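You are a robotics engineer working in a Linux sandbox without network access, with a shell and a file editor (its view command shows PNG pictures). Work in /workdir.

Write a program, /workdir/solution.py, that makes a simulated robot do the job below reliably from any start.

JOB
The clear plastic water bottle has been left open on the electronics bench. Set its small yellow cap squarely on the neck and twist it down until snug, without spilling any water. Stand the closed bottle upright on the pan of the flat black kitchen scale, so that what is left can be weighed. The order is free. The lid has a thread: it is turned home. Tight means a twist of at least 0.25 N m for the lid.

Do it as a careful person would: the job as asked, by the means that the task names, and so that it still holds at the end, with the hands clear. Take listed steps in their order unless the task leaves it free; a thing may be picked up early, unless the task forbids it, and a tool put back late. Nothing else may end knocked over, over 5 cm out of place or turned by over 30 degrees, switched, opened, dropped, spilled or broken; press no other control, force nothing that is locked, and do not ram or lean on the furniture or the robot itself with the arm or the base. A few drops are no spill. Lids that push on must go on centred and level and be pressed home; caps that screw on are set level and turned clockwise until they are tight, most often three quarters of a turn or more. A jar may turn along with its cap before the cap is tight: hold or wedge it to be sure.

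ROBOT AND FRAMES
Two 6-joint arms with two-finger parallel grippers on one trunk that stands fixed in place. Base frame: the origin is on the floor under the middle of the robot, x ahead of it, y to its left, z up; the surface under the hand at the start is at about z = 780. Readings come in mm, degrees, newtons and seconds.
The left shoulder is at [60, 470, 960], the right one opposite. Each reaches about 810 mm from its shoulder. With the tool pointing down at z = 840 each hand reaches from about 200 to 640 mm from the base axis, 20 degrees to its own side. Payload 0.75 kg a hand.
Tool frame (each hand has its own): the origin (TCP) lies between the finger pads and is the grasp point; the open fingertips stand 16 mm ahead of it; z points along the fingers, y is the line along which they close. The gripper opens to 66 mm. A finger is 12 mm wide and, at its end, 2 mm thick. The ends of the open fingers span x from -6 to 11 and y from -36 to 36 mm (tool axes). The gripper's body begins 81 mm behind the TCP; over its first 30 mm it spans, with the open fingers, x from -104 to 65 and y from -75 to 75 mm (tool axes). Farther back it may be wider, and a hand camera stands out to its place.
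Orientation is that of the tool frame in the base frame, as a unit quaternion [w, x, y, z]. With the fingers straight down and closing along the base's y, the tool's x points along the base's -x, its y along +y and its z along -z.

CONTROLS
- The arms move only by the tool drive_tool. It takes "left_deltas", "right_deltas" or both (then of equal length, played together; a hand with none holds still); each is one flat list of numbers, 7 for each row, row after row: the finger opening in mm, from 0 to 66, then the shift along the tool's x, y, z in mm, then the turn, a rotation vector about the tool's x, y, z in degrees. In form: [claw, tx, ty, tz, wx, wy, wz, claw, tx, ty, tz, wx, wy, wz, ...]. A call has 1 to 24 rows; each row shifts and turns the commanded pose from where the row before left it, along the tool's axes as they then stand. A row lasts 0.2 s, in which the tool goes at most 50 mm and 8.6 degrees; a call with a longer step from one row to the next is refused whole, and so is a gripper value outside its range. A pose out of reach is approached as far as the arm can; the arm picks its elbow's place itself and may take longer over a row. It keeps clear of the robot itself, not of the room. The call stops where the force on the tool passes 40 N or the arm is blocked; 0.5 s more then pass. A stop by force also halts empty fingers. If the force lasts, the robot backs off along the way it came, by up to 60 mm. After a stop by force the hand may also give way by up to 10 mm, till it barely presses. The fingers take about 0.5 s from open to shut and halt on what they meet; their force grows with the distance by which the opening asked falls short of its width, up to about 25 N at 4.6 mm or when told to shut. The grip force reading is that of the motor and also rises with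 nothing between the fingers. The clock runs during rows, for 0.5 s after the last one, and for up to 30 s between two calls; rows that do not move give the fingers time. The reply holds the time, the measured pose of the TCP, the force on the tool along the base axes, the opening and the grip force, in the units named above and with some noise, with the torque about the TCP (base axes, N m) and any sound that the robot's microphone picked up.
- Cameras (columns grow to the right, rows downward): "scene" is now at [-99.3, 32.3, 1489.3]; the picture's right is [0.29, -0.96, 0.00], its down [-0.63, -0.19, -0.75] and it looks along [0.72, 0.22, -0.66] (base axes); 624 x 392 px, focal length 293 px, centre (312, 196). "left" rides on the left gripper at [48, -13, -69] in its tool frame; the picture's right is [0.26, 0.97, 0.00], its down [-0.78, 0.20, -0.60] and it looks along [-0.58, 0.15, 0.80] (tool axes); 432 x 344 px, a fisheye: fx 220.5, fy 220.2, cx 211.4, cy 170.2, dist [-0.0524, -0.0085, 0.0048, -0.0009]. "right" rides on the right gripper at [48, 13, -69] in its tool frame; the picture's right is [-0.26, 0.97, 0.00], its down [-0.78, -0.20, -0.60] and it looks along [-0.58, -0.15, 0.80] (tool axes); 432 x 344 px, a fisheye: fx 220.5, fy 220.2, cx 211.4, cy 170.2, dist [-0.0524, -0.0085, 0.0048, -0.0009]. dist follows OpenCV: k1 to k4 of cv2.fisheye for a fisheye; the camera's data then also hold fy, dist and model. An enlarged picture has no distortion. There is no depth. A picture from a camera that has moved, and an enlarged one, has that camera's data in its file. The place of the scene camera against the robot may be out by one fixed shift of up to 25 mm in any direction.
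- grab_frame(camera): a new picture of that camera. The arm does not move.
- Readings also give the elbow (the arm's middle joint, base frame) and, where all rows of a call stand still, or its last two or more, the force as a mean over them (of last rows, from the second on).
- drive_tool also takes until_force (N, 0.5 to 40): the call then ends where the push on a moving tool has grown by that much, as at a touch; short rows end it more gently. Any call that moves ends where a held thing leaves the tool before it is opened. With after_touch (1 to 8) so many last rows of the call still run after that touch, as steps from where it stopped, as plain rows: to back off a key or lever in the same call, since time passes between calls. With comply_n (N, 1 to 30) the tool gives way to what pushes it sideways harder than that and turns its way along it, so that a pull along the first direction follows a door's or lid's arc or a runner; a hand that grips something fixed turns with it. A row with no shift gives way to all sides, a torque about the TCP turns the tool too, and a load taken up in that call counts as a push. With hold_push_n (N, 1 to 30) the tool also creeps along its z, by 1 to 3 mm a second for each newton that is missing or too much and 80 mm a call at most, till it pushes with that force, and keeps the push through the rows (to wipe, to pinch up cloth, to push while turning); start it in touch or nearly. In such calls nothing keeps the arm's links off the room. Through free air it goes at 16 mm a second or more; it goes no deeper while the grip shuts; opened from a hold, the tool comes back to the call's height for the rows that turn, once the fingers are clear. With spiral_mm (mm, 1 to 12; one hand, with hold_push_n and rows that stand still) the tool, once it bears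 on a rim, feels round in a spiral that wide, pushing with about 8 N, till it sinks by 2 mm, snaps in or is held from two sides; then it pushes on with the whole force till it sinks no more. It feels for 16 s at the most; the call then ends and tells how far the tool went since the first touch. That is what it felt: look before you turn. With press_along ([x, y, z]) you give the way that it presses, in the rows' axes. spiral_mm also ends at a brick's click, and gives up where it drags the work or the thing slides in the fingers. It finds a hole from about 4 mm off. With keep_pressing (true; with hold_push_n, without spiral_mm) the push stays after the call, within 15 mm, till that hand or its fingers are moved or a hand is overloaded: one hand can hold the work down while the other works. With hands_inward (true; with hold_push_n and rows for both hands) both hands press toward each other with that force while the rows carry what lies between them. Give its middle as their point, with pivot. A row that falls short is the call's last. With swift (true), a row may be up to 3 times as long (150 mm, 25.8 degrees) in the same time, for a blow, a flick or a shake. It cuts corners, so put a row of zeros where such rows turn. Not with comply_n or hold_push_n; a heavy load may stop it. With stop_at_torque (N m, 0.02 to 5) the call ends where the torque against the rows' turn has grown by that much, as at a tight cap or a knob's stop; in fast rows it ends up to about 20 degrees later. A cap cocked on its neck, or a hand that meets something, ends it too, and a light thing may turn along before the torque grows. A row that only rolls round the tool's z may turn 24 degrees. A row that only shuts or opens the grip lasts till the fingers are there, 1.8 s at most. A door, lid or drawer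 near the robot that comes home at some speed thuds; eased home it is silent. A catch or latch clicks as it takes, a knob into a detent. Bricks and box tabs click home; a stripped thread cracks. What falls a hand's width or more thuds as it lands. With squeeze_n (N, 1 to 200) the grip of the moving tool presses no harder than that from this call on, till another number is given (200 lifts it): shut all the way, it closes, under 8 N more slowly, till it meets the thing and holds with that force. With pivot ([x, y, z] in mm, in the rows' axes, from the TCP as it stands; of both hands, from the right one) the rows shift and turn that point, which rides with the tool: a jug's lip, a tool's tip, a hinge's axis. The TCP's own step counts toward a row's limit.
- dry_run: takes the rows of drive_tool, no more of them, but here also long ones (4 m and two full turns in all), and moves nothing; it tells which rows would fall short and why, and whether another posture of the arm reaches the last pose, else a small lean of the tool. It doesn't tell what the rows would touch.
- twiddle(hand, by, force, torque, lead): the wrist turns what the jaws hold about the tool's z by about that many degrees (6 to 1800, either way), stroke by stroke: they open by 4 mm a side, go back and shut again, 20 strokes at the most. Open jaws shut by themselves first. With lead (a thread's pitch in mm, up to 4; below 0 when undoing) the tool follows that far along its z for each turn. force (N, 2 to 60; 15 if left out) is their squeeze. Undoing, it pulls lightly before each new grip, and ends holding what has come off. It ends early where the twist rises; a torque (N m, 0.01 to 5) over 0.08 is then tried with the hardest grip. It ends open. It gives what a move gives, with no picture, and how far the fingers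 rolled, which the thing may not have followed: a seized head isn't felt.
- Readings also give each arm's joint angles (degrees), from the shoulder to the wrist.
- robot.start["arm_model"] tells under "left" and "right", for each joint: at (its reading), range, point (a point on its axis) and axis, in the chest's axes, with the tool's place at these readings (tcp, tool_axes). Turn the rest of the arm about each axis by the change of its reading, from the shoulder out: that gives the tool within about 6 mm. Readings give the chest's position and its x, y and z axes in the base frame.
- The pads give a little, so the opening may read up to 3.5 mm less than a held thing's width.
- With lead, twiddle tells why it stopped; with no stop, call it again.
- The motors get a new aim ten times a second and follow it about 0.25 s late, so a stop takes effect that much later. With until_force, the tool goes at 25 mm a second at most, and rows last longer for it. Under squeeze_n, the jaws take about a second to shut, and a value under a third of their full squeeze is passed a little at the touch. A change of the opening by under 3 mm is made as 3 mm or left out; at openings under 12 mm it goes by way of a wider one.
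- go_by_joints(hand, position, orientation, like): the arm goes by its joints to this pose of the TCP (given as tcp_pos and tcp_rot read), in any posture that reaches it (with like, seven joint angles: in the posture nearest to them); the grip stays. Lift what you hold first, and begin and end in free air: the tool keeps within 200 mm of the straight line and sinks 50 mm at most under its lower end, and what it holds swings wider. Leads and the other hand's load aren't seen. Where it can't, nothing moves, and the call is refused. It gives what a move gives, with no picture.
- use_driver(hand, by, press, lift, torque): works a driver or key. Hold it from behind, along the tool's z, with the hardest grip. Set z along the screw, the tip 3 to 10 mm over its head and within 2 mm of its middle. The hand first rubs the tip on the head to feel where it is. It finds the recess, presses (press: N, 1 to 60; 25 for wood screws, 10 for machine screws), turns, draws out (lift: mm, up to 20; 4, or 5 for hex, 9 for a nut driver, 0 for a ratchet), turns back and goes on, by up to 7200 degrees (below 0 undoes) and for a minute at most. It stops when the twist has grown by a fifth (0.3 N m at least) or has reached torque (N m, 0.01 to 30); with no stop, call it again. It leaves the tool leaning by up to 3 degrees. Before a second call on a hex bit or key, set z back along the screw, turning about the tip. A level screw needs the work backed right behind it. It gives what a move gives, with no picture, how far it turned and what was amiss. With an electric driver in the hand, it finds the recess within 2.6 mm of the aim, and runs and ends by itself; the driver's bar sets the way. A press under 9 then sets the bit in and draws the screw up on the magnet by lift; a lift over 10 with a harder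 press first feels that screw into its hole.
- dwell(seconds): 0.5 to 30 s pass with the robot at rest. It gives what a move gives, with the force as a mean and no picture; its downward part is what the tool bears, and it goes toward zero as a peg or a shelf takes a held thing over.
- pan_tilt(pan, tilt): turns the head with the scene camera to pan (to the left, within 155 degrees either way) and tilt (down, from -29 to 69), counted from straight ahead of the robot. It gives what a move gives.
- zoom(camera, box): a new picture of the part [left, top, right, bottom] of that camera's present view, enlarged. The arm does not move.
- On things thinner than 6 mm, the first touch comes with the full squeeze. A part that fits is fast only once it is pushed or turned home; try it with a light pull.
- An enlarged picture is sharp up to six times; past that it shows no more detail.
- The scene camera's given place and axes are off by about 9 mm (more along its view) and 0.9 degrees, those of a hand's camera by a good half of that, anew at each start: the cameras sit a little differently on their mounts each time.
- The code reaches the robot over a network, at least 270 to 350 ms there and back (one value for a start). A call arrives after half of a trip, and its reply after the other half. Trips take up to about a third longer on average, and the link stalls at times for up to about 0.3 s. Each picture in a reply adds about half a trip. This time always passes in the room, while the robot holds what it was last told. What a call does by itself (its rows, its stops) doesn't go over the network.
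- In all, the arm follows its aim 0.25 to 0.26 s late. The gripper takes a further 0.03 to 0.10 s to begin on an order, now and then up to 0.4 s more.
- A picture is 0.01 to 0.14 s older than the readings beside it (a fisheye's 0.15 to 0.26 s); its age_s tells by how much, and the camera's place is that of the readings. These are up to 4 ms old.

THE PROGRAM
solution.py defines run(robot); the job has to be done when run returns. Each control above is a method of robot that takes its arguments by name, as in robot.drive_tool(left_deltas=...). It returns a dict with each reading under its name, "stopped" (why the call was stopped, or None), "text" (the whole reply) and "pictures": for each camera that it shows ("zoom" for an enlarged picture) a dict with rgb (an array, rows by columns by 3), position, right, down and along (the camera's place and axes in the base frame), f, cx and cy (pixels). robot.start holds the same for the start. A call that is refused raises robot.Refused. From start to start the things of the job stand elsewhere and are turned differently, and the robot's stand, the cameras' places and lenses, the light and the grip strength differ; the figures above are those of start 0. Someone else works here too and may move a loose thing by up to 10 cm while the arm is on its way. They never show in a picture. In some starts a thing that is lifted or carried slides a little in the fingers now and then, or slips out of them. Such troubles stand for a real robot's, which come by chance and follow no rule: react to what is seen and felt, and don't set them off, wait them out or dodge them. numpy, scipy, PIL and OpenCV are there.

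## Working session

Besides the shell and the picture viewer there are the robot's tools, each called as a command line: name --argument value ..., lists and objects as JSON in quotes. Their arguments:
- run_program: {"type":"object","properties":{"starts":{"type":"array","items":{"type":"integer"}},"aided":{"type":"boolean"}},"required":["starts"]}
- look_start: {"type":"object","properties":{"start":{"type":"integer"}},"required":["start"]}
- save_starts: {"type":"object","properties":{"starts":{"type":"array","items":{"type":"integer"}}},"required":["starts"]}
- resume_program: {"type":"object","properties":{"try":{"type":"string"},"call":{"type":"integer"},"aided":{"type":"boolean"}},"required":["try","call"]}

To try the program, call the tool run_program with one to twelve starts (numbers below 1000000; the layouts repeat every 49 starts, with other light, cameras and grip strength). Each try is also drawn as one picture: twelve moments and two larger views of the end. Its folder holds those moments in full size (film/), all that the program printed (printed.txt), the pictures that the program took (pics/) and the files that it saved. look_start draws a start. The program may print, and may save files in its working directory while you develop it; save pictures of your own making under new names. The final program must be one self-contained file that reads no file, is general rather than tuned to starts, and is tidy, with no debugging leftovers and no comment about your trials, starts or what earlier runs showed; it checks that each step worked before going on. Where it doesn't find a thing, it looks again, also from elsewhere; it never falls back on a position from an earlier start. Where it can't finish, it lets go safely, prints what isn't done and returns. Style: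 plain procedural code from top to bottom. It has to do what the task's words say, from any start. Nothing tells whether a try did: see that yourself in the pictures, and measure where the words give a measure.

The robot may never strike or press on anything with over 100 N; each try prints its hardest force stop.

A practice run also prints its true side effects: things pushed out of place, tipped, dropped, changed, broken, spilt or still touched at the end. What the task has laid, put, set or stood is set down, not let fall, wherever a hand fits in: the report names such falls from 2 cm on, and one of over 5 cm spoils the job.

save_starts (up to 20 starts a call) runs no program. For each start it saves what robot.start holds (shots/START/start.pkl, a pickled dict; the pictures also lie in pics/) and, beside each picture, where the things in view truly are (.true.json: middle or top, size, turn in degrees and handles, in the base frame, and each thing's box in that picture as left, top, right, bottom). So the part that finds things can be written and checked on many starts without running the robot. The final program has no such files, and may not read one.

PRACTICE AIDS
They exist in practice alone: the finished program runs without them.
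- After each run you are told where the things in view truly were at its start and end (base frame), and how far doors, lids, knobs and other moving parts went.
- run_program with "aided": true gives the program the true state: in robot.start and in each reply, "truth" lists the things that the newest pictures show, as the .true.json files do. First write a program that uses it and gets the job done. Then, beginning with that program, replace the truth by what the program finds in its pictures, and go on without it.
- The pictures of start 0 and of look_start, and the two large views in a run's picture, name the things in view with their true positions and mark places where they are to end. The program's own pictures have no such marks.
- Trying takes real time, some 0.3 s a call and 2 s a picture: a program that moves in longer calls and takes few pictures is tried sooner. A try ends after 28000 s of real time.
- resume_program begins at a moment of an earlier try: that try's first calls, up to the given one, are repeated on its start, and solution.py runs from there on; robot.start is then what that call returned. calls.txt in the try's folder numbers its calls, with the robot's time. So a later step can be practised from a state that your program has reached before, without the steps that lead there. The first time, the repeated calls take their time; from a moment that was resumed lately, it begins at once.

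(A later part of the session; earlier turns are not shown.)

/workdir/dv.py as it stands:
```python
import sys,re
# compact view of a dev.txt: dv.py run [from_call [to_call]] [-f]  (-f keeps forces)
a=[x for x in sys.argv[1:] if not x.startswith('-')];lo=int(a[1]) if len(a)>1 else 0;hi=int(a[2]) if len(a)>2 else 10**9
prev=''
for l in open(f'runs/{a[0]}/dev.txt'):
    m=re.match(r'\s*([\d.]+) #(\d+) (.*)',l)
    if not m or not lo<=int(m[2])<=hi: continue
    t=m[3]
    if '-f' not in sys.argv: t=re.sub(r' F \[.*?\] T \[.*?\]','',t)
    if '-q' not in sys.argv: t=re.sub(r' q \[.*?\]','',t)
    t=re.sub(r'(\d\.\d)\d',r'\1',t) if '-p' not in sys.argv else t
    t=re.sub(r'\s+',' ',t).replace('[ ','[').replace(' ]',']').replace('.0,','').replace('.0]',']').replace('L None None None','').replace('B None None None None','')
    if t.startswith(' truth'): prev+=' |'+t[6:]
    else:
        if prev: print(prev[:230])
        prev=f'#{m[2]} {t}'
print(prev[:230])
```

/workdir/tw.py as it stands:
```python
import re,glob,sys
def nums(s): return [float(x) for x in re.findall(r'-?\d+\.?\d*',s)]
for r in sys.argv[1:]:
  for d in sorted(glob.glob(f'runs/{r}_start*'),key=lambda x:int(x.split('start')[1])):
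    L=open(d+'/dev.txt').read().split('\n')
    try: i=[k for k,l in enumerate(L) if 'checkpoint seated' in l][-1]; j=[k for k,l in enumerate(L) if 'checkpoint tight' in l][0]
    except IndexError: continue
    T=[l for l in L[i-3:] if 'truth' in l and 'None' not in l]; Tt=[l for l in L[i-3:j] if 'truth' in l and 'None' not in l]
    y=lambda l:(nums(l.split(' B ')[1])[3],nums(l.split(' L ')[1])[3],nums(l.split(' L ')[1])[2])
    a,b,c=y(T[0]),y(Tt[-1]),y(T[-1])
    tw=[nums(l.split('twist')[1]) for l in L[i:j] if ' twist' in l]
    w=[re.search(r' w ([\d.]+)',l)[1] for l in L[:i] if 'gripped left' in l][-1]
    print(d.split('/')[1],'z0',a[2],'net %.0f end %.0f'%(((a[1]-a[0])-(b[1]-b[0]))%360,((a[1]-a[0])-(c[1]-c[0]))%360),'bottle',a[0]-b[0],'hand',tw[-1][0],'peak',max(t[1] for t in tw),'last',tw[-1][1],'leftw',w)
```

run_program --starts '[27,22,30,31,2,10,21,18,1,4,9,11]' --aided true

```text
start 27: the program ran to its end; ended at 717 s after 555 calls; force stops 0; side effects: none; picture: runs/047_start27/film.png
truly, at the start (base frame, mm): water bottle middle [416.0, 1.0, 886.0], turned 112.0 degrees; kitchen scale pan top [675.0, -140.0, 798.0], turned -90.0 degrees; lid middle [450.0, -100.0, 786.0], turned -90.0 degrees
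truly, at the end (base frame, mm): water bottle middle [677.0, -140.0, 904.0], turned 69.0 degrees; kitchen scale pan top [675.0, -140.0, 798.0], turned -90.0 degrees; kitchen scale tare button middle [571.0, -195.0, 799.0], slid to -0.0 (shut 0.0, open 2.0); lid middle [677.0, -140.0, 1008.0], turned -11.0 degrees; propeller tray middle [577.0, 500.0, 789.0], turned -90.0 degrees; throttle stick middle [641.0, 182.0, 840.0], turned to -0.0 degrees (shut 0.0, open 48.0); arming switch middle [676.0, 201.0, 832.0], turned to -0.0 degrees (shut 0.0, open 40.0)
truly, parts that move: kitchen scale tare button slides from 0 (shut) to 2 (open) mm: -0 at the start, -0 to -0 on the way, -0 at the end; throttle stick turns from 0 (shut) to 48 (open) degrees: -0 at the start, -0 to -0 on the way, -0 at the end; arming switch turns from 0 (shut) to 40 (open) degrees: -0 at the start, -0 to -0 on the way, -0 at the end; pitch stick turns from 0 (shut) to 24 (open) degrees: -0 at the start, -0 to -0 on the way, -0 at the end; radio power key slides from 0 (shut) to 2 (open) mm: -0 at the start, -0 to -0 on the way, -0 at the end; flux remover spray trigger turns from 0 (shut) to 20 (open) degrees: -0 at the start, -0 to -0 on the way, -0 at the end
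Done: the cap is tight and the bottle stands on the pan.

start 22: the program ran to its end; ended at 498 s after 385 calls; force stops 0; side effects: none; picture: runs/047_start22/film.png
truly, at the start (base frame, mm): water bottle middle [452.0, 22.0, 886.0], turned 113.0 degrees; kitchen scale pan top [675.0, -190.0, 798.0], turned -90.0 degrees; lid middle [450.0, -150.0, 786.0], turned -90.0 degrees
truly, at the end (base frame, mm): water bottle middle [669.0, -196.0, 904.0], turned 71.0 degrees; kitchen scale pan top [675.0, -190.0, 798.0], turned -90.0 degrees; propeller tray middle [577.0, 450.0, 789.0], turned -90.0 degrees; lid middle [669.0, -196.0, 1008.0], turned -12.0 degrees; kitchen scale tare button middle [571.0, -245.0, 799.0], slid to -0.0 (shut 0.0, open 2.0); throttle stick middle [641.0, 132.0, 840.0], turned to -0.0 degrees (shut 0.0, open 48.0)
truly, parts that move: kitchen scale tare button slides from 0 (shut) to 2 (open) mm: -0 at the start, -0 to -0 on the way, -0 at the end; throttle stick turns from 0 (shut) to 48 (open) degrees: -0 at the start, -0 to -0 on the way, -0 at the end; pitch stick turns from 0 (shut) to 24 (open) degrees: -0 at the start, -0 to -0 on the way, -0 at the end; radio power key slides from 0 (shut) to 2 (open) mm: -0 at the start, -0 to -0 on the way, -0 at the end; arming switch turns from 0 (shut) to 40 (open) degrees: -0 at the start, -0 to -0 on the way, -0 at the end; flux remover spray trigger turns from 0 (shut) to 20 (open) degrees: -0 at the start, -0 to -0 on the way, -0 at the end
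Done: the cap is tight and the bottle stands on the pan.

start 30: the program ran to its end; ended at 560 s after 419 calls; force stops 0; side effects: none; picture: runs/047_start30/film.png
truly, at the start (base frame, mm): water bottle middle [419.0, 98.0, 886.0], turned 17.0 degrees; kitchen scale pan top [675.0, -90.0, 798.0], turned -90.0 degrees; lid middle [450.0, -50.0, 786.0], turned -90.0 degrees; radio transmitter middle [649.0, 190.0, 800.0], turned -90.0 degrees
truly, at the end (base frame, mm): water bottle middle [698.0, -85.0, 904.0], turned -10.0 degrees; kitchen scale pan top [675.0, -90.0, 798.0], turned -90.0 degrees; throttle stick middle [641.0, 232.0, 840.0], turned to -0.0 degrees (shut 0.0, open 48.0); propeller tray middle [577.0, 550.0, 789.0], turned -90.0 degrees; kitchen scale tare button middle [571.0, -145.0, 799.0], slid to -0.0 (shut 0.0, open 2.0); arming switch middle [676.0, 251.0, 832.0], turned to -0.0 degrees (shut 0.0, open 40.0); radio power key middle [649.0, 190.0, 820.0], slid to -0.0 (shut 0.0, open 2.0); radio transmitter middle [649.0, 190.0, 800.0], turned -90.0 degrees; pitch stick middle [649.0, 148.0, 842.0], turned to -0.0 degrees (shut 0.0, open 24.0)
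truly, parts that move: throttle stick turns from 0 (shut) to 48 (open) degrees: -0 at the start, -0 to -0 on the way, -0 at the end; kitchen scale tare button slides from 0 (shut) to 2 (open) mm: -0 at the start, -0 to -0 on the way, -0 at the end; pitch stick turns from 0 (shut) to 24 (open) degrees: -0 at the start, -0 to -0 on the way, -0 at the end; radio power key slides from 0 (shut) to 2 (open) mm: -0 at the start, -0 to -0 on the way, -0 at the end; arming switch turns from 0 (shut) to 40 (open) degrees: -0 at the start, -0 to -0 on the way, -0 at the end; flux remover spray trigger turns from 0 (shut) to 20 (open) degrees: -0 at the start, -0 to -0 on the way, -0 at the end
Done: the cap is tight and the bottle stands on the pan.

start 31: the program ran to its end; ended at 615 s after 500 calls; force stops 0; side effects: none; picture: runs/047_start31/film.png
truly, at the start (base frame, mm): water bottle middle [372.0, -64.0, 886.0], turned 129.0 degrees; kitchen scale pan top [675.0, -140.0, 798.0], turned -90.0 degrees; lid middle [450.0, -100.0, 786.0], turned -90.0 degrees; kitchen scale middle [657.0, -140.0, 789.0], turned -90.0 degrees
truly, at the end (base frame, mm): water bottle middle [685.0, -140.0, 904.0], turned 106.0 degrees; kitchen scale pan top [675.0, -140.0, 798.0], turned -90.0 degrees; propeller tray middle [577.0, 500.0, 789.0], turned -90.0 degrees; kitchen scale tare button middle [571.0, -195.0, 799.0], slid to -0.0 (shut 0.0, open 2.0); lid middle [685.0, -140.0, 1008.0], turned -25.0 degrees; throttle stick middle [641.0, 182.0, 840.0], turned to -0.0 degrees (shut 0.0, open 48.0); arming switch middle [676.0, 201.0, 832.0], turned to -0.0 degrees (shut 0.0, open 40.0)
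truly, parts that move: kitchen scale tare button slides from 0 (shut) to 2 (open) mm: -0 at the start, -0 to -0 on the way, -0 at the end; throttle stick turns from 0 (shut) to 48 (open) degrees: -0 at the start, -0 to -0 on the way, -0 at the end; pitch stick turns from 0 (shut) to 24 (open) degrees: -0 at the start, -0 to -0 on the way, -0 at the end; radio power key slides from 0 (shut) to 2 (open) mm: -0 at the start, -0 to -0 on the way, -0 at the end; arming switch turns from 0 (shut) to 40 (open) degrees: -0 at the start, -0 to -0 on the way, -0 at the end; flux remover spray trigger turns from 0 (shut) to 20 (open) degrees: -0 at the start, -0 to -0 on the way, -0 at the end
Done: the cap is tight and the bottle stands on the pan.

start 2: the program ran to its end; ended at 768 s after 619 calls; force stops 0; side effects: spilled 1 ml, and the words allow no drop; picture: runs/047_start2/film.png
truly, at the start (base frame, mm): water bottle middle [451.0, -53.0, 886.0], turned 20.0 degrees; kitchen scale pan top [675.0, -190.0, 798.0], turned -90.0 degrees; lid middle [450.0, -150.0, 786.0], turned -90.0 degrees
truly, at the end (base frame, mm): water bottle middle [684.0, -185.0, 904.0], turned -22.0 degrees; kitchen scale pan top [675.0, -190.0, 798.0], turned -90.0 degrees; kitchen scale tare button middle [571.0, -245.0, 799.0], slid to -0.0 (shut 0.0, open 2.0); lid middle [684.0, -185.0, 1008.0], turned -23.0 degrees; propeller tray middle [577.0, 450.0, 789.0], turned -90.0 degrees
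truly, parts that move: kitchen scale tare button slides from 0 (shut) to 2 (open) mm: -0 at the start, -0 to -0 on the way, -0 at the end; throttle stick turns from 0 (shut) to 48 (open) degrees: -0 at the start, -0 to -0 on the way, -0 at the end; pitch stick turns from 0 (shut) to 24 (open) degrees: -0 at the start, -0 to -0 on the way, -0 at the end; radio power key slides from 0 (shut) to 2 (open) mm: -0 at the start, -0 to -0 on the way, -0 at the end; arming switch turns from 0 (shut) to 40 (open) degrees: -0 at the start, -0 to -0 on the way, -0 at the end; flux remover spray trigger turns from 0 (shut) to 20 (open) degrees: -0 at the start, -0 to -0 on the way, -0 at the end
Done: the cap is tight and the bottle stands on the pan.

start 10: the program ran to its end; ended at 726 s after 537 calls; force stops 0; side effects: none; picture: runs/047_start10/film.png
truly, at the start (base frame, mm): water bottle middle [487.0, 17.0, 886.0], turned 136.0 degrees; kitchen scale pan top [675.0, -140.0, 798.0], turned -90.0 degrees; lid middle [450.0, -100.0, 786.0], turned -90.0 degrees
truly, at the end (base frame, mm): water bottle middle [677.0, -142.0, 904.0], turned 104.0 degrees; kitchen scale pan top [675.0, -140.0, 798.0], turned -90.0 degrees; propeller tray middle [577.0, 500.0, 789.0], turned -90.0 degrees; kitchen scale tare button middle [571.0, -195.0, 799.0], slid to -0.0 (shut 0.0, open 2.0); lid middle [677.0, -142.0, 1008.0], turned -5.0 degrees; throttle stick middle [641.0, 182.0, 840.0], turned to -0.0 degrees (shut 0.0, open 48.0)
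truly, parts that move: kitchen scale tare button slides from 0 (shut) to 2 (open) mm: -0 at the start, -0 to -0 on the way, -0 at the end; throttle stick turns from 0 (shut) to 48 (open) degrees: -0 at the start, -0 to -0 on the way, -0 at the end; pitch stick turns from 0 (shut) to 24 (open) degrees: -0 at the start, -0 to -0 on the way, -0 at the end; arming switch turns from 0 (shut) to 40 (open) degrees: -0 at the start, -0 to -0 on the way, -0 at the end; radio power key slides from 0 (shut) to 2 (open) mm: -0 at the start, -0 to -0 on the way, -0 at the end; flux remover spray trigger turns from 0 (shut) to 20 (open) degrees: -0 at the start, -0 to -0 on the way, -0 at the end
Done: the cap is tight and the bottle stands on the pan.

start 21: the program ran to its end; ended at 617 s after 475 calls; force stops 0; side effects: none; picture: runs/047_start21/film.png
truly, at the start (base frame, mm): water bottle middle [452.0, 47.0, 886.0], turned -153.0 degrees; kitchen scale pan top [675.0, -140.0, 798.0], turned -90.0 degrees; lid middle [450.0, -100.0, 786.0], turned -90.0 degrees
truly, at the end (base frame, mm): water bottle middle [664.0, -129.0, 904.0], turned 168.0 degrees; lid middle [664.0, -129.0, 1008.0], turned -2.0 degrees; propeller tray middle [577.0, 500.0, 789.0], turned -90.0 degrees; kitchen scale tare button middle [571.0, -195.0, 799.0], slid to -0.0 (shut 0.0, open 2.0); throttle stick middle [641.0, 182.0, 840.0], turned to -0.0 degrees (shut 0.0, open 48.0)
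truly, parts that move: kitchen scale tare button slides from 0 (shut) to 2 (open) mm: -0 at the start, -0 to -0 on the way, -0 at the end; throttle stick turns from 0 (shut) to 48 (open) degrees: -0 at the start, -0 to -0 on the way, -0 at the end; arming switch turns from 0 (shut) to 40 (open) degrees: -0 at the start, -0 to -0 on the way, -0 at the end; pitch stick turns from 0 (shut) to 24 (open) degrees: -0 at the start, -0 to -0 on the way, -0 at the end; radio power key slides from 0 (shut) to 2 (open) mm: -0 at the start, -0 to -0 on the way, -0 at the end; flux remover spray trigger turns from 0 (shut) to 20 (open) degrees: -0 at the start, -0 to -0 on the way, -0 at the end
Done: the cap is tight and the bottle stands on the pan.

start 18: the program ran to its end; ended at 815 s after 608 calls; force stops 0; side effects: none; picture: runs/047_start18/film.png
truly, at the start (base frame, mm): water bottle middle [361.0, -15.0, 886.0], turned 141.0 degrees; kitchen scale pan top [675.0, -140.0, 798.0], turned -90.0 degrees; lid middle [450.0, -100.0, 786.0], turned -90.0 degrees
truly, at the end (base frame, mm): water bottle middle [679.0, -136.0, 904.0], turned 105.0 degrees; kitchen scale pan top [675.0, -140.0, 798.0], turned -90.0 degrees; propeller tray middle [577.0, 500.0, 789.0], turned -90.0 degrees; kitchen scale tare button middle [571.0, -195.0, 799.0], slid to -0.0 (shut 0.0, open 2.0); throttle stick middle [641.0, 182.0, 840.0], turned to -0.0 degrees (shut 0.0, open 48.0); lid middle [679.0, -136.0, 1008.0], turned -9.0 degrees; arming switch middle [676.0, 201.0, 832.0], turned to -0.0 degrees (shut 0.0, open 40.0)
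truly, parts that move: kitchen scale tare button slides from 0 (shut) to 2 (open) mm: -0 at the start, -0 to -0 on the way, -0 at the end; throttle stick turns from 0 (shut) to 48 (open) degrees: -0 at the start, -0 to -0 on the way, -0 at the end; arming switch turns from 0 (shut) to 40 (open) degrees: -0 at the start, -0 to -0 on the way, -0 at the end; pitch stick turns from 0 (shut) to 24 (open) degrees: -0 at the start, -0 to -0 on the way, -0 at the end; radio power key slides from 0 (shut) to 2 (open) mm: -0 at the start, -0 to -0 on the way, -0 at the end; flux remover spray trigger turns from 0 (shut) to 20 (open) degrees: -0 at the start, -0 to -0 on the way, -0 at the end
Done: the cap is tight and the bottle stands on the pan.

start 1: the program ran to its end; ended at 658 s after 542 calls; force stops 0; side effects: none; picture: runs/047_start1/film.png
truly, at the start (base frame, mm): water bottle middle [373.0, -65.0, 886.0], turned 104.0 degrees; kitchen scale pan top [675.0, -140.0, 798.0], turned -90.0 degrees; lid middle [450.0, -100.0, 786.0], turned -90.0 degrees; kitchen scale tare button middle [571.0, -195.0, 799.0], slid to -0.0 (shut 0.0, open 2.0)
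truly, at the end (base frame, mm): water bottle middle [673.0, -134.0, 904.0], turned 74.0 degrees; kitchen scale pan top [675.0, -140.0, 798.0], turned -90.0 degrees; propeller tray middle [577.0, 500.0, 789.0], turned -90.0 degrees; kitchen scale tare button middle [571.0, -195.0, 799.0], slid to -0.0 (shut 0.0, open 2.0); lid middle [673.0, -134.0, 1008.0], turned -8.0 degrees; throttle stick middle [641.0, 182.0, 840.0], turned to -0.0 degrees (shut 0.0, open 48.0)
truly, parts that move: kitchen scale tare button slides from 0 (shut) to 2 (open) mm: -0 at the start, -0 to -0 on the way, -0 at the end; throttle stick turns from 0 (shut) to 48 (open) degrees: -0 at the start, -0 to -0 on the way, -0 at the end; pitch stick turns from 0 (shut) to 24 (open) degrees: -0 at the start, -0 to -0 on the way, -0 at the end; radio power key slides from 0 (shut) to 2 (open) mm: -0 at the start, -0 to -0 on the way, -0 at the end; arming switch turns from 0 (shut) to 40 (open) degrees: -0 at the start, -0 to -0 on the way, -0 at the end; flux remover spray trigger turns from 0 (shut) to 20 (open) degrees: -0 at the start, -0 to -0 on the way, -0 at the end
Done: the cap is tight and the bottle stands on the pan.

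start 4: the program ran to its end; ended at 523 s after 392 calls; force stops 0; side effects: none; picture: runs/047_start4/film.png
truly, at the start (base frame, mm): water bottle middle [429.0, -42.0, 886.0], turned 28.0 degrees; kitchen scale pan top [675.0, -190.0, 798.0], turned -90.0 degrees; lid middle [450.0, -150.0, 786.0], turned -90.0 degrees
truly, at the end (base frame, mm): water bottle middle [676.0, -191.0, 904.0], turned -18.0 degrees; kitchen scale pan top [675.0, -190.0, 798.0], turned -90.0 degrees; propeller tray middle [577.0, 450.0, 789.0], turned -90.0 degrees; lid middle [676.0, -191.0, 1008.0], turned -13.0 degrees; kitchen scale tare button middle [571.0, -245.0, 799.0], slid to -0.0 (shut 0.0, open 2.0); throttle stick middle [641.0, 132.0, 840.0], turned to -0.0 degrees (shut 0.0, open 48.0)
truly, parts that move: kitchen scale tare button slides from 0 (shut) to 2 (open) mm: -0 at the start, -0 to -0 on the way, -0 at the end; throttle stick turns from 0 (shut) to 48 (open) degrees: -0 at the start, -0 to -0 on the way, -0 at the end; pitch stick turns from 0 (shut) to 24 (open) degrees: -0 at the start, -0 to -0 on the way, -0 at the end; radio power key slides from 0 (shut) to 2 (open) mm: -0 at the start, -0 to -0 on the way, -0 at the end; arming switch turns from 0 (shut) to 40 (open) degrees: -0 at the start, -0 to -0 on the way, -0 at the end; flux remover spray trigger turns from 0 (shut) to 20 (open) degrees: -0 at the start, -0 to -0 on the way, -0 at the end
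Done: the cap is tight and the bottle stands on the pan.

start 9: the program ran to its end; ended at 519 s after 393 calls; force stops 0; side effects: none; picture: runs/047_start9/film.png
truly, at the start (base frame, mm): water bottle middle [386.0, 25.0, 886.0], turned 132.0 degrees; kitchen scale pan top [675.0, -140.0, 798.0], turned -90.0 degrees; lid middle [450.0, -100.0, 786.0], turned -90.0 degrees
truly, at the end (base frame, mm): water bottle middle [685.0, -133.0, 904.0], turned 103.0 degrees; kitchen scale pan top [675.0, -140.0, 798.0], turned -90.0 degrees; propeller tray middle [577.0, 500.0, 789.0], turned -90.0 degrees; kitchen scale tare button middle [571.0, -195.0, 799.0], slid to -0.0 (shut 0.0, open 2.0); throttle stick middle [641.0, 182.0, 840.0], turned to -0.0 degrees (shut 0.0, open 48.0); lid middle [685.0, -133.0, 1008.0], turned -7.0 degrees; arming switch middle [676.0, 201.0, 832.0], turned to -0.0 degrees (shut 0.0, open 40.0)
truly, parts that move: kitchen scale tare button slides from 0 (shut) to 2 (open) mm: -0 at the start, -0 to -0 on the way, -0 at the end; throttle stick turns from 0 (shut) to 48 (open) degrees: -0 at the start, -0 to -0 on the way, -0 at the end; pitch stick turns from 0 (shut) to 24 (open) degrees: -0 at the start, -0 to -0 on the way, -0 at the end; arming switch turns from 0 (shut) to 40 (open) degrees: -0 at the start, -0 to -0 on the way, -0 at the end; radio power key slides from 0 (shut) to 2 (open) mm: -0 at the start, -0 to -0 on the way, -0 at the end; flux remover spray trigger turns from 0 (shut) to 20 (open) degrees: -0 at the start, -0 to -0 on the way, -0 at the end
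Done: the cap is tight and the bottle stands on the pan.

start 11: the program ran to its end; ended at 547 s after 443 calls; force stops 0; side effects: none; picture: runs/047_start11/film.png
truly, at the start (base frame, mm): water bottle middle [497.0, 96.0, 886.0], turned 67.0 degrees; kitchen scale pan top [675.0, -140.0, 798.0], turned -90.0 degrees; lid middle [450.0, -100.0, 786.0], turned -90.0 degrees; propeller tray middle [577.0, 500.0, 789.0], turned -90.0 degrees
truly, at the end (base frame, mm): water bottle middle [662.0, -127.0, 904.0], turned 24.0 degrees; propeller tray middle [577.0, 500.0, 789.0], turned -90.0 degrees; lid middle [662.0, -127.0, 1008.0], turned -11.0 degrees; kitchen scale tare button middle [571.0, -195.0, 799.0], slid to -0.0 (shut 0.0, open 2.0); throttle stick middle [641.0, 182.0, 840.0], turned to -0.0 degrees (shut 0.0, open 48.0); arming switch middle [676.0, 201.0, 832.0], turned to -0.0 degrees (shut 0.0, open 40.0)
truly, parts that move: kitchen scale tare button slides from 0 (shut) to 2 (open) mm: -0 at the start, -0 to -0 on the way, -0 at the end; throttle stick turns from 0 (shut) to 48 (open) degrees: -0 at the start, -0 to -0 on the way, -0 at the end; arming switch turns from 0 (shut) to 40 (open) degrees: -0 at the start, -0 to -0 on the way, -0 at the end; radio power key slides from 0 (shut) to 2 (open) mm: -0 at the start, -0 to -0 on the way, -0 at the end; pitch stick turns from 0 (shut) to 24 (open) degrees: -0 at the start, -0 to -0 on the way, -0 at the end; flux remover spray trigger turns from 0 (shut) to 20 (open) degrees: -0 at the start, -0 to -0 on the way, -0 at the end
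Done: the cap is tight and the bottle stands on the pan.
```

```bash
cd /workdir; python3 ev.py 047 | cut -c1-280; python3 tw.py 047; for d in runs/047_start*; do echo "$d: $(grep -E 'straddle' $d/dev.txt | sed -E 's/.*#([0-9]+) straddle/\1/; s/(\.[0-9])[0-9]/\1/g; s/ +/ /g' | tr '\n' '|')"; done
```

```text
start1 L22.7@22 c4 SLID L22.7@144 c7 LEFT c1 L22.3@185 c8 L23.0@228 R30.2@250 c10 L36.7@304 gap-7.1 T268.0:0.47 R26.6@464 c15 off [2.88 9.35 0. ]
start2 L22.9@25 c8 L22.9@74 R30.7@104 c4 SLID L22.9@147 c4 LEFT c1 L22.9@185 c4 LEFT c1 L23.7@222 c8 L38.2@264 gap-6.8 T281.0:0.46 R26.8@439 c4 SLID off [-319.81 75.6 0. ] R28.1@493 c4 SLID off [-287.01 79.69 0. ] R28.3@553 c12 off [12.58 2.98 0. ]
start4 L22.0@24 c7 L22.8@71 R30.4@92 c10 L35.3@143 gap-7.2 T272.0:0.46 R27.7@311 c16 off [7.36 0.65 0. ]
start9 L23.0@20 R30.6@52 c10 L35.3@104 gap-7.2 T272.0:0.49 R27.7@315 c15 off [15.59 9.76 0. ]
start10 L22.8@22 c4 SLID L23.2@67 c4 SLID L22.8@109 c4 SLID LEFT L23.2@146 c9 L23.6@193 R30.8@216 c11 L34.6@266 gap-8.2 T268.0:0.46 R28.1@450 c17 off [7.34 1.84 0. ]
start11 L22.9@27 c11 L22.6@78 R30.4@103 c14 L35.3@163 gap-6.7 T272.0:0.45 R30.1@355 c17 off [-8.17 12.11 0. ]
start18 L22.4@24 c3 SLID    >> drive_tool ["left hand out of reach, approached as far as the ar L22.4@66 c3 SLID    >> drive_tool ["left hand out of reach, approached as far as the ar L22.4@102 c7 L22.4@148 R30.8@177 c4 SLID L22.7@220 c10 L36.3@271 capslid(1,20) gap-3.3 gap-7.2 T
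start21 L22.8@23 c12 L22.8@74 R30.4@93 c4 LEFT c1 L23.0@135 c10 SLID L22.8@175 c4 SLID L22.8@211 c8 L35.8@249 gap-7.4 T268.0:0.5 R27.6@397 c15 off [-5.98 9.41 0. ]
start22 L22.7@20 R30.6@53 c3 SLID L22.7@93 c9 L33.8@141 gap-6.0 T264.0:0.46 R31.0@308 c15 off [-1.86 -7.35 0. ]
start27 L22.8@23 c4 SLID L22.7@69 c12 L22.7@118 R31.2@150 c7 SLID L22.7@197 c9 L36.2@241 gap-5.9 T272.0:0.49 R27.3@409 c16 off [39.42 -7.4 0. ] R27.1@506 c5 off [10.62 -1.09 0. ]
start30 L23.4@20 c6 L22.9@66 R30.9@97 c11 L32.8@156 gap-6.8 T276.0:0.48 R28.6@341 c15 off [30.67 5.22 0. ]
start31 L22.6@23 c11 L22.9@158 R31.1@191 c12 L36.6@246 gap-7.5 T293.0:0.5 R28.5@423 c14 off [14.57 -5.02 0. ]
047_start1 z0 993.0 net 263 end 263 bottle -1.0 hand 268.0 peak 0.47 last 0.47 leftw 36.7
047_start2 z0 993.0 net 278 end 277 bottle -1.0 hand 281.0 peak 0.46 last 0.46 leftw 38.2
047_start4 z0 993.0 net 266 end 266 bottle 3.0 hand 272.0 peak 0.46 last 0.46 leftw 35.3
047_start9 z0 993.0 net 265 end 264 bottle 0.0 hand 272.0 peak 0.49 last 0.49 leftw 35.3
047_start10 z0 993.0 net 263 end 262 bottle -1.0 hand 268.0 peak 0.46 last 0.46 leftw 34.6
047_start11 z0 993.0 net 265 end 265 bottle 1.0 hand 272.0 peak 0.45 last 0.45 leftw 35.3
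047_start18 z0 993.0 net 264 end 263 bottle 4.0 hand 300.0 peak 0.46 last 0.46 leftw 36.3
047_start21 z0 993.0 net 264 end 264 bottle 0.0 hand 268.0 peak 0.5 last 0.5 leftw 35.8
047_start22 z0 994.0 net 262 end 262 bottle 0.0 hand 264.0 peak 0.46 last 0.46 leftw 33.8
047_start27 z0 995.0 net 266 end 267 bottle 0.0 hand 272.0 peak 0.49 last 0.49 leftw 36.2
047_start30 z0 993.0 net 263 end 264 bottle 0.0 hand 276.0 peak 0.48 last 0.48 leftw 32.8
047_start31 z0 993.0 net 280 end 279 bottle -1.0 hand 293.0 peak 0.5 last 0.5 leftw 36.6
runs/047_start1: 134 [-13.0 -3.9 22.8 ]|167 None|219 [-0.4 0.7 13.7]|289 [-2.9 -1. 4.6]|438 [-25.7 -0.2 -2.9]|533 [-25.2 5.0 1.4]|535 [-24.4 2.7 1.0]|
runs/047_start10: 55 [-15.7 9.8 33.7]|57 [-14.7 -0.3 29.5]|96 [-16.4 8.3 21.6 ]|98 [-18.9 1.5 22.8]|126 None|182 [-9.7 6.3 17.8]|184 [-9.9 1.0 17.4]|256 [-2.7 3.6 1.7]|427 [-30.5 5.0 -3.8]|429 [-30.9 1.1 -4.2]|528 [-12.9 -4.2 11.6]|530 [-22.8 -3.5 11.8]|
runs/047_start11: 67 [-14.4 0.3 14.1]|152 [-17.8 -1.4 9.8]|335 [-30.5 -0.3 -4.4]|434 [-29.4 10.3 6.4]|436 [-30.4 1.2 7.4]|
runs/047_start18: 55 [14.7 -1.2 0.6]|93 [16.4 0.6 1.6]|136 [-3.3 -1.5 16.8]|210 [-8.6 1.1 16.1]|256 [-2.4 2.1 5.6]|509 [-35.4 -0.1 1.3 ]|601 [-24.9 3.7 -2.3]|
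runs/047_start2: 65 [-0.2 -1.6 12.4]|137 [-9.4 0.2 12.3]|164 None|202 None|251 [-0.8 2.3 7.3]|417 [-29.4 -1.1 0.1]|473 [-7.9 3.5 21.0]|528 [-13.2 -8.1 15.8]|530 [-13.8 -1.8 16.0]|612 [-19.6 -1.9 1.1]|
runs/047_start21: 65 [-2.4 1.6 7.9]|115 None|166 [7.1 3.3 5.3]|202 [22.5 -3.8 5.5]|240 [-2.4 -0.4 7.0]|377 [-29.0 -0.6 -7.0]|466 [-13. 11.5 1.5]|468 [-23.8 3.5 2.3]|
runs/047_start22: 80 [ 1.7 -8.4 10.4]|82 [-0.8 -0.7 10.8]|127 [-17.8 -4.5 7.9]|129 [-17.1 -1.4 7.3 ]|288 [-26.4 -2.0 -4.0]|376 [-25.6 13.0 3.3]|378 [-25.8 1.0 4.4]|
runs/047_start27: 56 [-16.8 9.9 27.8]|58 [-17.2 0.2 26.9]|107 [-14.8 2.7 10.1]|184 [-7.3 6.1 7.3]|186 [-9.5 1.1 9.0]|230 [-10.4 7.2 7.9]|232 [-12.3 2.1 9.2 ]|389 [-31.9 0.8 -1.6]|482 [-25.0 -14.9 5.4]|484 [-27.4 -2.4 6.1]|546 [-25.0 -19.4 15.6 ]|548 [-27.3 -1.1 16.5]|
runs/047_start30: 53 [-15.2 -16.4 22.7]|55 [-17.4 1.4 24.0]|143 [-14.8 -20.6 14.3]|145 [-19.6 0.9 16.8]|318 [-26.6 -9.7 -4.2 ]|320 [-31.0 -1.0 -2.9]|410 [-26.1 -10.3 9.8]|412 [-29.4 -2.3 11.0]|
runs/047_start31: 145 [-12.6 2.2 17.0]|236 [-14.6 -0.1 10.7]|401 [-33.0 0.5 -2.5 ]|489 [-27.5 -7.2 7.2]|491 [-28.9 -4.2 7.1]|493 [-30.7 1.8 7.6]|
runs/047_start4: 62 [ 0.4 3.5 15.7]|133 [-9.0 3.9 9.7]|290 None|383 [-26.0 7.9 5.6]|385 [-27.5 1.4 6.6]|
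runs/047_start9: 93 [-18.7 -3.6 13.6]|295 [-33.0 -2.7 -3.7]|384 [-27.7 4.9 11.6]|386 [-28.5 3.1 11.5]|
```

```bash
cd /workdir && python3 dv.py 047_start2 104 270 | grep -vE "calib|band|seen|station|pick_out" | cut -c1-190; cat runs/047_start2/printed.txt | tail -5
```

```text
#104 gripped right p [446.5 -143.5 797.6] err [-1.7 8.3 5.9] rerr [1. -0.2 0.3] w 30.7 | B [378 28 887] 19.0 0 [780 993] L [446 -146 787] -91.0 0
#109 cap sits [1.6 0.2 16.1] 30.2 | B [378 28 887] 19.0 0 [780 993] L [486 -214 831] -99.0 4
#111 carry left p [384.4 27.9 980.3] err [0.3 0.0 -19.8] rerr [1.8 1.2 0.1] w 22.9
#112 yellow 3198 1.0 | B [378 28 887] 19.0 0 [780 993] L [486 -214 831] -99.0 4
#113 carry left p [384.5 28. 980.3] err [0.2 0.3 -31.8] rerr [3. 2.2 0.1] w 22.9
#114 yellow 3198 1.0 | B [378 28 887] 19.0 0 [780 993] L [486 -214 831] -99.0 4
#115 carry left p [384.7 27.7 986.] err [0.3 0.3 -38.1] rerr [3.7 2.9 0.2] w 22.9
#116 yellow 3198 1.0 | B [378 27 892] 19.0 1 [786 999] L [486 -214 831] -99.0 4
#117 carry left p [384.1 26. 1001.6] err [-0.1 -1.3 -29.4] rerr [2.7 2. -0.2] w 22.4
#118 yellow 3198 0.0
#120 lower left p [384.3 25.6 1001.9] err [-0. -1.7 -25.1] rerr [2.8 2.1 -0.2] w 22.4
#121 lower left p [384.3 25.7 1004.5] err [-0. -1.6 -18.5] rerr [2.4 1.6 -0.2] w 22.4
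#122 lower left p [384.4 25.8 1006.4] err [0.1 -1.5 -12.6] rerr [1.9 1.3 -0.2] w 22.4
#123 lower left p [384.5 25.5 1004.1] err [0.2 -1.8 -10.9] rerr [1.6 1.1 -0.2] w 22.4
#124 lower left p [384.5 25.3 1002.] err [0.2 -2.0 -9.] rerr [1.4 0.9 -0.3] w 22.4
#125 lower left p [384.5 25.3 1001.9] err [0.2 -2.0 -5.1] rerr [1. 0.7 -0.2] w 22.4
#126 lower left p [384.5 25.4 1001.9] err [0.2 -1.9 -1.1] rerr [0.4 0.3 -0.2] w 22.4
#127 lower left p [384.6 25.3 1001.8] err [0.3 -2.0 2.8] rerr [0. -0. -0.3] w 22.4
#128 lower left p [384.6 25.3 1001.8] err [0.3 -2.0 6.8] rerr [-0.4 -0.4 -0.3] w 22.4
#129 lower left p [384.7 25.4 1001.7] err [0.4 -1.9 10.7] rerr [-0.9 -0.7 -0.3] w 22.4
#130 lower left p [384.8 25.3 1001.7] err [0.5 -2.0 14.7] rerr [-1.2 -0.9 -0.3] w 22.4
#131 lower left p [385. 25.2 1001.6] err [0.7 -2.1 18.6] rerr [-1.6 -1.3 -0.3] w 22.4
#132 lower left p [385.1 25.2 1001.5] err [0.8 -2.1 22.5] rerr [-2.1 -1.5 -0.3] w 22.4 | B [383 20 887] 18.0 1 [780 994] L [487 -215 835] -99.0 4
#137 straddle [-9.4 0.2 12.3] | B [384 18 886] 18.0 0 [780 993] L [487 -215 836] -99.0 4
#145 at bottle left p [389.6 19.1 981.1] err [0.5 -0.3 -8.4] rerr [1. 0.6 -0.1] w 66.0
#147 gripped left p [390. 18.3 981.4] err [0.9 -1.1 -8.1] rerr [0.9 0.6 -0.] w 22.9 | B [384 18 887] 18.0 0 [780 993] L [487 -214 838] -99.0 4
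#150 carry left p [390.3 18.3 981.4] err [1.2 -1.1 -20.1] rerr [1.5 1. -0.] w 22.9
#151 yellow 3255 1.0 | B [384 18 887] 18.0 0 [780 993] L [487 -214 838] -99.0 4
#152 carry left p [390.2 18.4 981.4] err [1.4 -1.0 -32.1] rerr [2.9 2. -0.] w 22.9
#153 yellow 3255 1.0 | B [384 18 887] 18.0 0 [780 993] L [488 -214 838] -99.0 4
#154 carry left p [390.2 18.5 986.5] err [1.6 -0.8 -39] rerr [3.8 2.6 -0.] w 22.9
#155 yellow 3255 1.0 | B [384 18 892] 18.0 0 [785 998] L [488 -214 838] -99.0 4
#156 carry left p [390.2 18.4 992.] err [1.8 -0.7 -39.5] rerr [4.1 2.9 0.] w 22.9
#157 yellow 3255 1.0 | B [385 16 897] 18.0 1 [790 1005] L [488 -214 838] -99.0 4
#158  >> drive_tool ['stopped in row 6 (left hand): the held thing left the tool; the commanded pose is now the measured one']
#158 carry left p [380.5 -7.4 1007.4] err [0. 0. 0.] rerr [0. 0. 0.] w 0.0 | B [389 -13 886] 18.0 0 [780 993] L [488 -214 838] -99.0 4
#164 straddle None | B [389 -13 886] 18.0 0 [780 993] L [488 -214 839] -99.0 4
#173 bottle in scene [387.5 -12.8 981.3] | B [389 -13 886] 18.0 0 [780 993] L [488 -214 839] -99.0 4
#183 at bottle left p [394. -11.5 981.5] err [0.0 4.1 5.3] rerr [-0.5 -0.2 0.3] w 66.0
#185 gripped left p [394.7 -12.3 981.] err [0.7 3.3 4.8] rerr [-0.4 0.1 0.3] w 22.9 | B [389 -13 887] 18.0 0 [780 993] L [488 -214 838] -99.0 4
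#188 carry left p [395.3 -13.1 981.] err [1.3 2.5 -7.1] rerr [0.2 0.6 0.4] w 22.9
#189 yellow 3256 1.0 | B [389 -13 887] 18.0 0 [780 993] L [488 -214 838] -99.0 4
#190 carry left p [394. -13.6 981.] err [0.6 1.2 -19.1] rerr [1.8 1.3 -0.] w 22.9
#191 yellow 3256 1.0 | B [388 -14 887] 17.0 0 [780 993] L [488 -214 838] -99.0 4
#192 carry left p [395.4 -12.6 986.1] err [1.3 0.9 -26] rerr [2.5 1.9 0.2] w 22.9
#193 yellow 3256 1.0 | B [390 -13 892] 18.0 0 [785 998] L [488 -214 838] -99.0 4
#194 carry left p [395.3 -12.4 994.8] err [1.9 0.8 -26.2] rerr [2.7 2. 0.4] w 22.9
#195 yellow 3256 1.0 | B [390 -14 900] 18.0 1 [793 1007] L [488 -214 838] -99.0 4
#196  >> drive_tool ['stopped in row 6 (left hand): the held thing left the tool; the commanded pose is now the measured one']
#196 carry left p [381.7 -34.8 1019.] err [0. 0. 0.] rerr [0. 0. 0.] w 0.0 | B [400 -53 887] 20.0 1 [780 994] L [488 -214 838] -99.0 4
#202 straddle None | B [401 -54 887] 19.0 1 [780 994] L [488 -214 838] -99.0 4
#210 bottle in scene [396.7 -52.7 982.2] | B [401 -53 887] 18.0 0 [780 993] L [488 -214 838] -99.0 4
#220 at bottle left p [404. -51.2 980.7] err [0.6 3.7 4.7] rerr [-0.2 0. 0.6] w 65.8
#222 gripped left p [404.3 -52.8 979.3] err [0.9 2.1 3.3] rerr [-0.2 0.1 0.3] w 23.7 | B [400 -55 887] 16.0 1 [780 994] L [488 -214 838] -99.0 4
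#225 carry left p [404.5 -53.1 979.1] err [1.1 1.8 -8.8] rerr [0.6 0.5 0.4] w 23.7
#226 yellow 2948 1.0 | B [400 -55 887] 16.0 0 [780 994] L [488 -214 838] -99.0 4
#227 carry left p [403.9 -53.4 979.4] err [0.7 1.2 -20.5] rerr [1.8 1. 0.3] w 23.7
#228 yellow 2948 1.0 | B [400 -55 887] 16.0 1 [780 994] L [488 -214 838] -99.0 4
#229 carry left p [404. -53.5 979.7] err [0.4 0.5 -32.2] rerr [2.9 1.6 0.1] w 23.7
#230 yellow 2948 1.0 | B [400 -55 887] 16.0 1 [780 994] L [488 -214 838] -99.0 4
#231 carry left p [403.7 -53.2 991.7] err [-0.1 0.1 -32.2] rerr [3. 1.7 0.1] w 23.7
#232 yellow 2948 1.0 | B [401 -56 899] 16.0 1 [792 1006] L [488 -214 838] -99.0 4
#233 carry left p [384.9 -71.2 1006.7] err [-0.4 3.1 -7.6] rerr [1.4 0.8 0.4] w 22.9
#234 yellow 2948 1.0 | B [382 -77 911] 11.0 4 [802 1021] L [488 -214 838] -99.0 4
#235 carry left p [368.5 -91.7 1004.1] err [1.1 4.0 -4.1] rerr [0.9 0.5 0.5] w 22.9
#236 yellow 2948 1.0 | B [365 -96 908] 9.0 3 [800 1017] L [488 -214 838] -99.0 4
#237 carry left p [350.3 -113.9 999.1] err [1.1 3.1 -4.3] rerr [0.9 0.3 0.4] w 22.9
#238 yellow 2948 1.0 | B [346 -117 904] 7.0 3 [795 1012] L [488 -214 838] -99.0 4
#239 carry left p [340. -124.1 996.2] err [1.1 4.0 -4.6] rerr [0.9 0.1 0.5] w 22.9
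#240 yellow 2948 1.0 | B [336 -127 901] 5.0 3 [792 1009] L [488 -214 838] -99.0 4
#241 lower left p [339.8 -125.1 991.5] err [0.9 3.0 -5.3] rerr [1.2 0.2 0.4] w 22.9
#242 lower left p [340.1 -125.5 987.4] err [1.2 2.6 -5.4] rerr [1.2 0.2 0.4] w 22.9
#243 lower left p [340.1 -125.8 985.5] err [1.2 2.3 -3.3] rerr [1. 0.1 0.4] w 22.9
#244 lower left p [340.2 -126.2 982.8] err [1.3 1.9 -2.] rerr [0.8 0. 0.4] w 22.9
#245 lower left p [340.6 -126.9 982.7] err [1.7 1.2 1.9] rerr [0.4 -0.3 0.4] w 22.9
#246 lower left p [340.7 -127.2 982.7] err [1.8 0.9 5.9] rerr [0.1 -0.4 0.4] w 22.9 | B [337 -129 887] 5.0 2 [779 995] L [488 -214 838] -99.0 4
#251 straddle [-0.8 2.3 7.3] | B [340 -133 886] 5.0 0 [780 993] L [488 -214 838] -99.0 4
#262 at bottle left p [344.9 -132.7 957.1] err [2.5 -1.0 9.5] rerr [-0.6 -0.5 0.4] w 65.8
#264 gripped left p [344.8 -132. 955.9] err [2.4 -0.3 8.3] rerr [-0.6 -0.6 0.3] w 38.2 | B [339 -133 887] 4.0 0 [780 993] L [488 -214 838] -99.0 4
#265 == checkpoint ready 265
#266 cap sits [1.6 0.2 16.5] 30.2 | B [339 -133 887] 4.0 0 [780 993] L [488 -214 838] -99.0 4
#270 look down right p [388.4 -107.8 1059.6] err [3.3 2.4 -18.3] rerr [-1.7 1.7 0.1] w 30.2
Done: the cap is tight and the bottle stands on the pan.
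```

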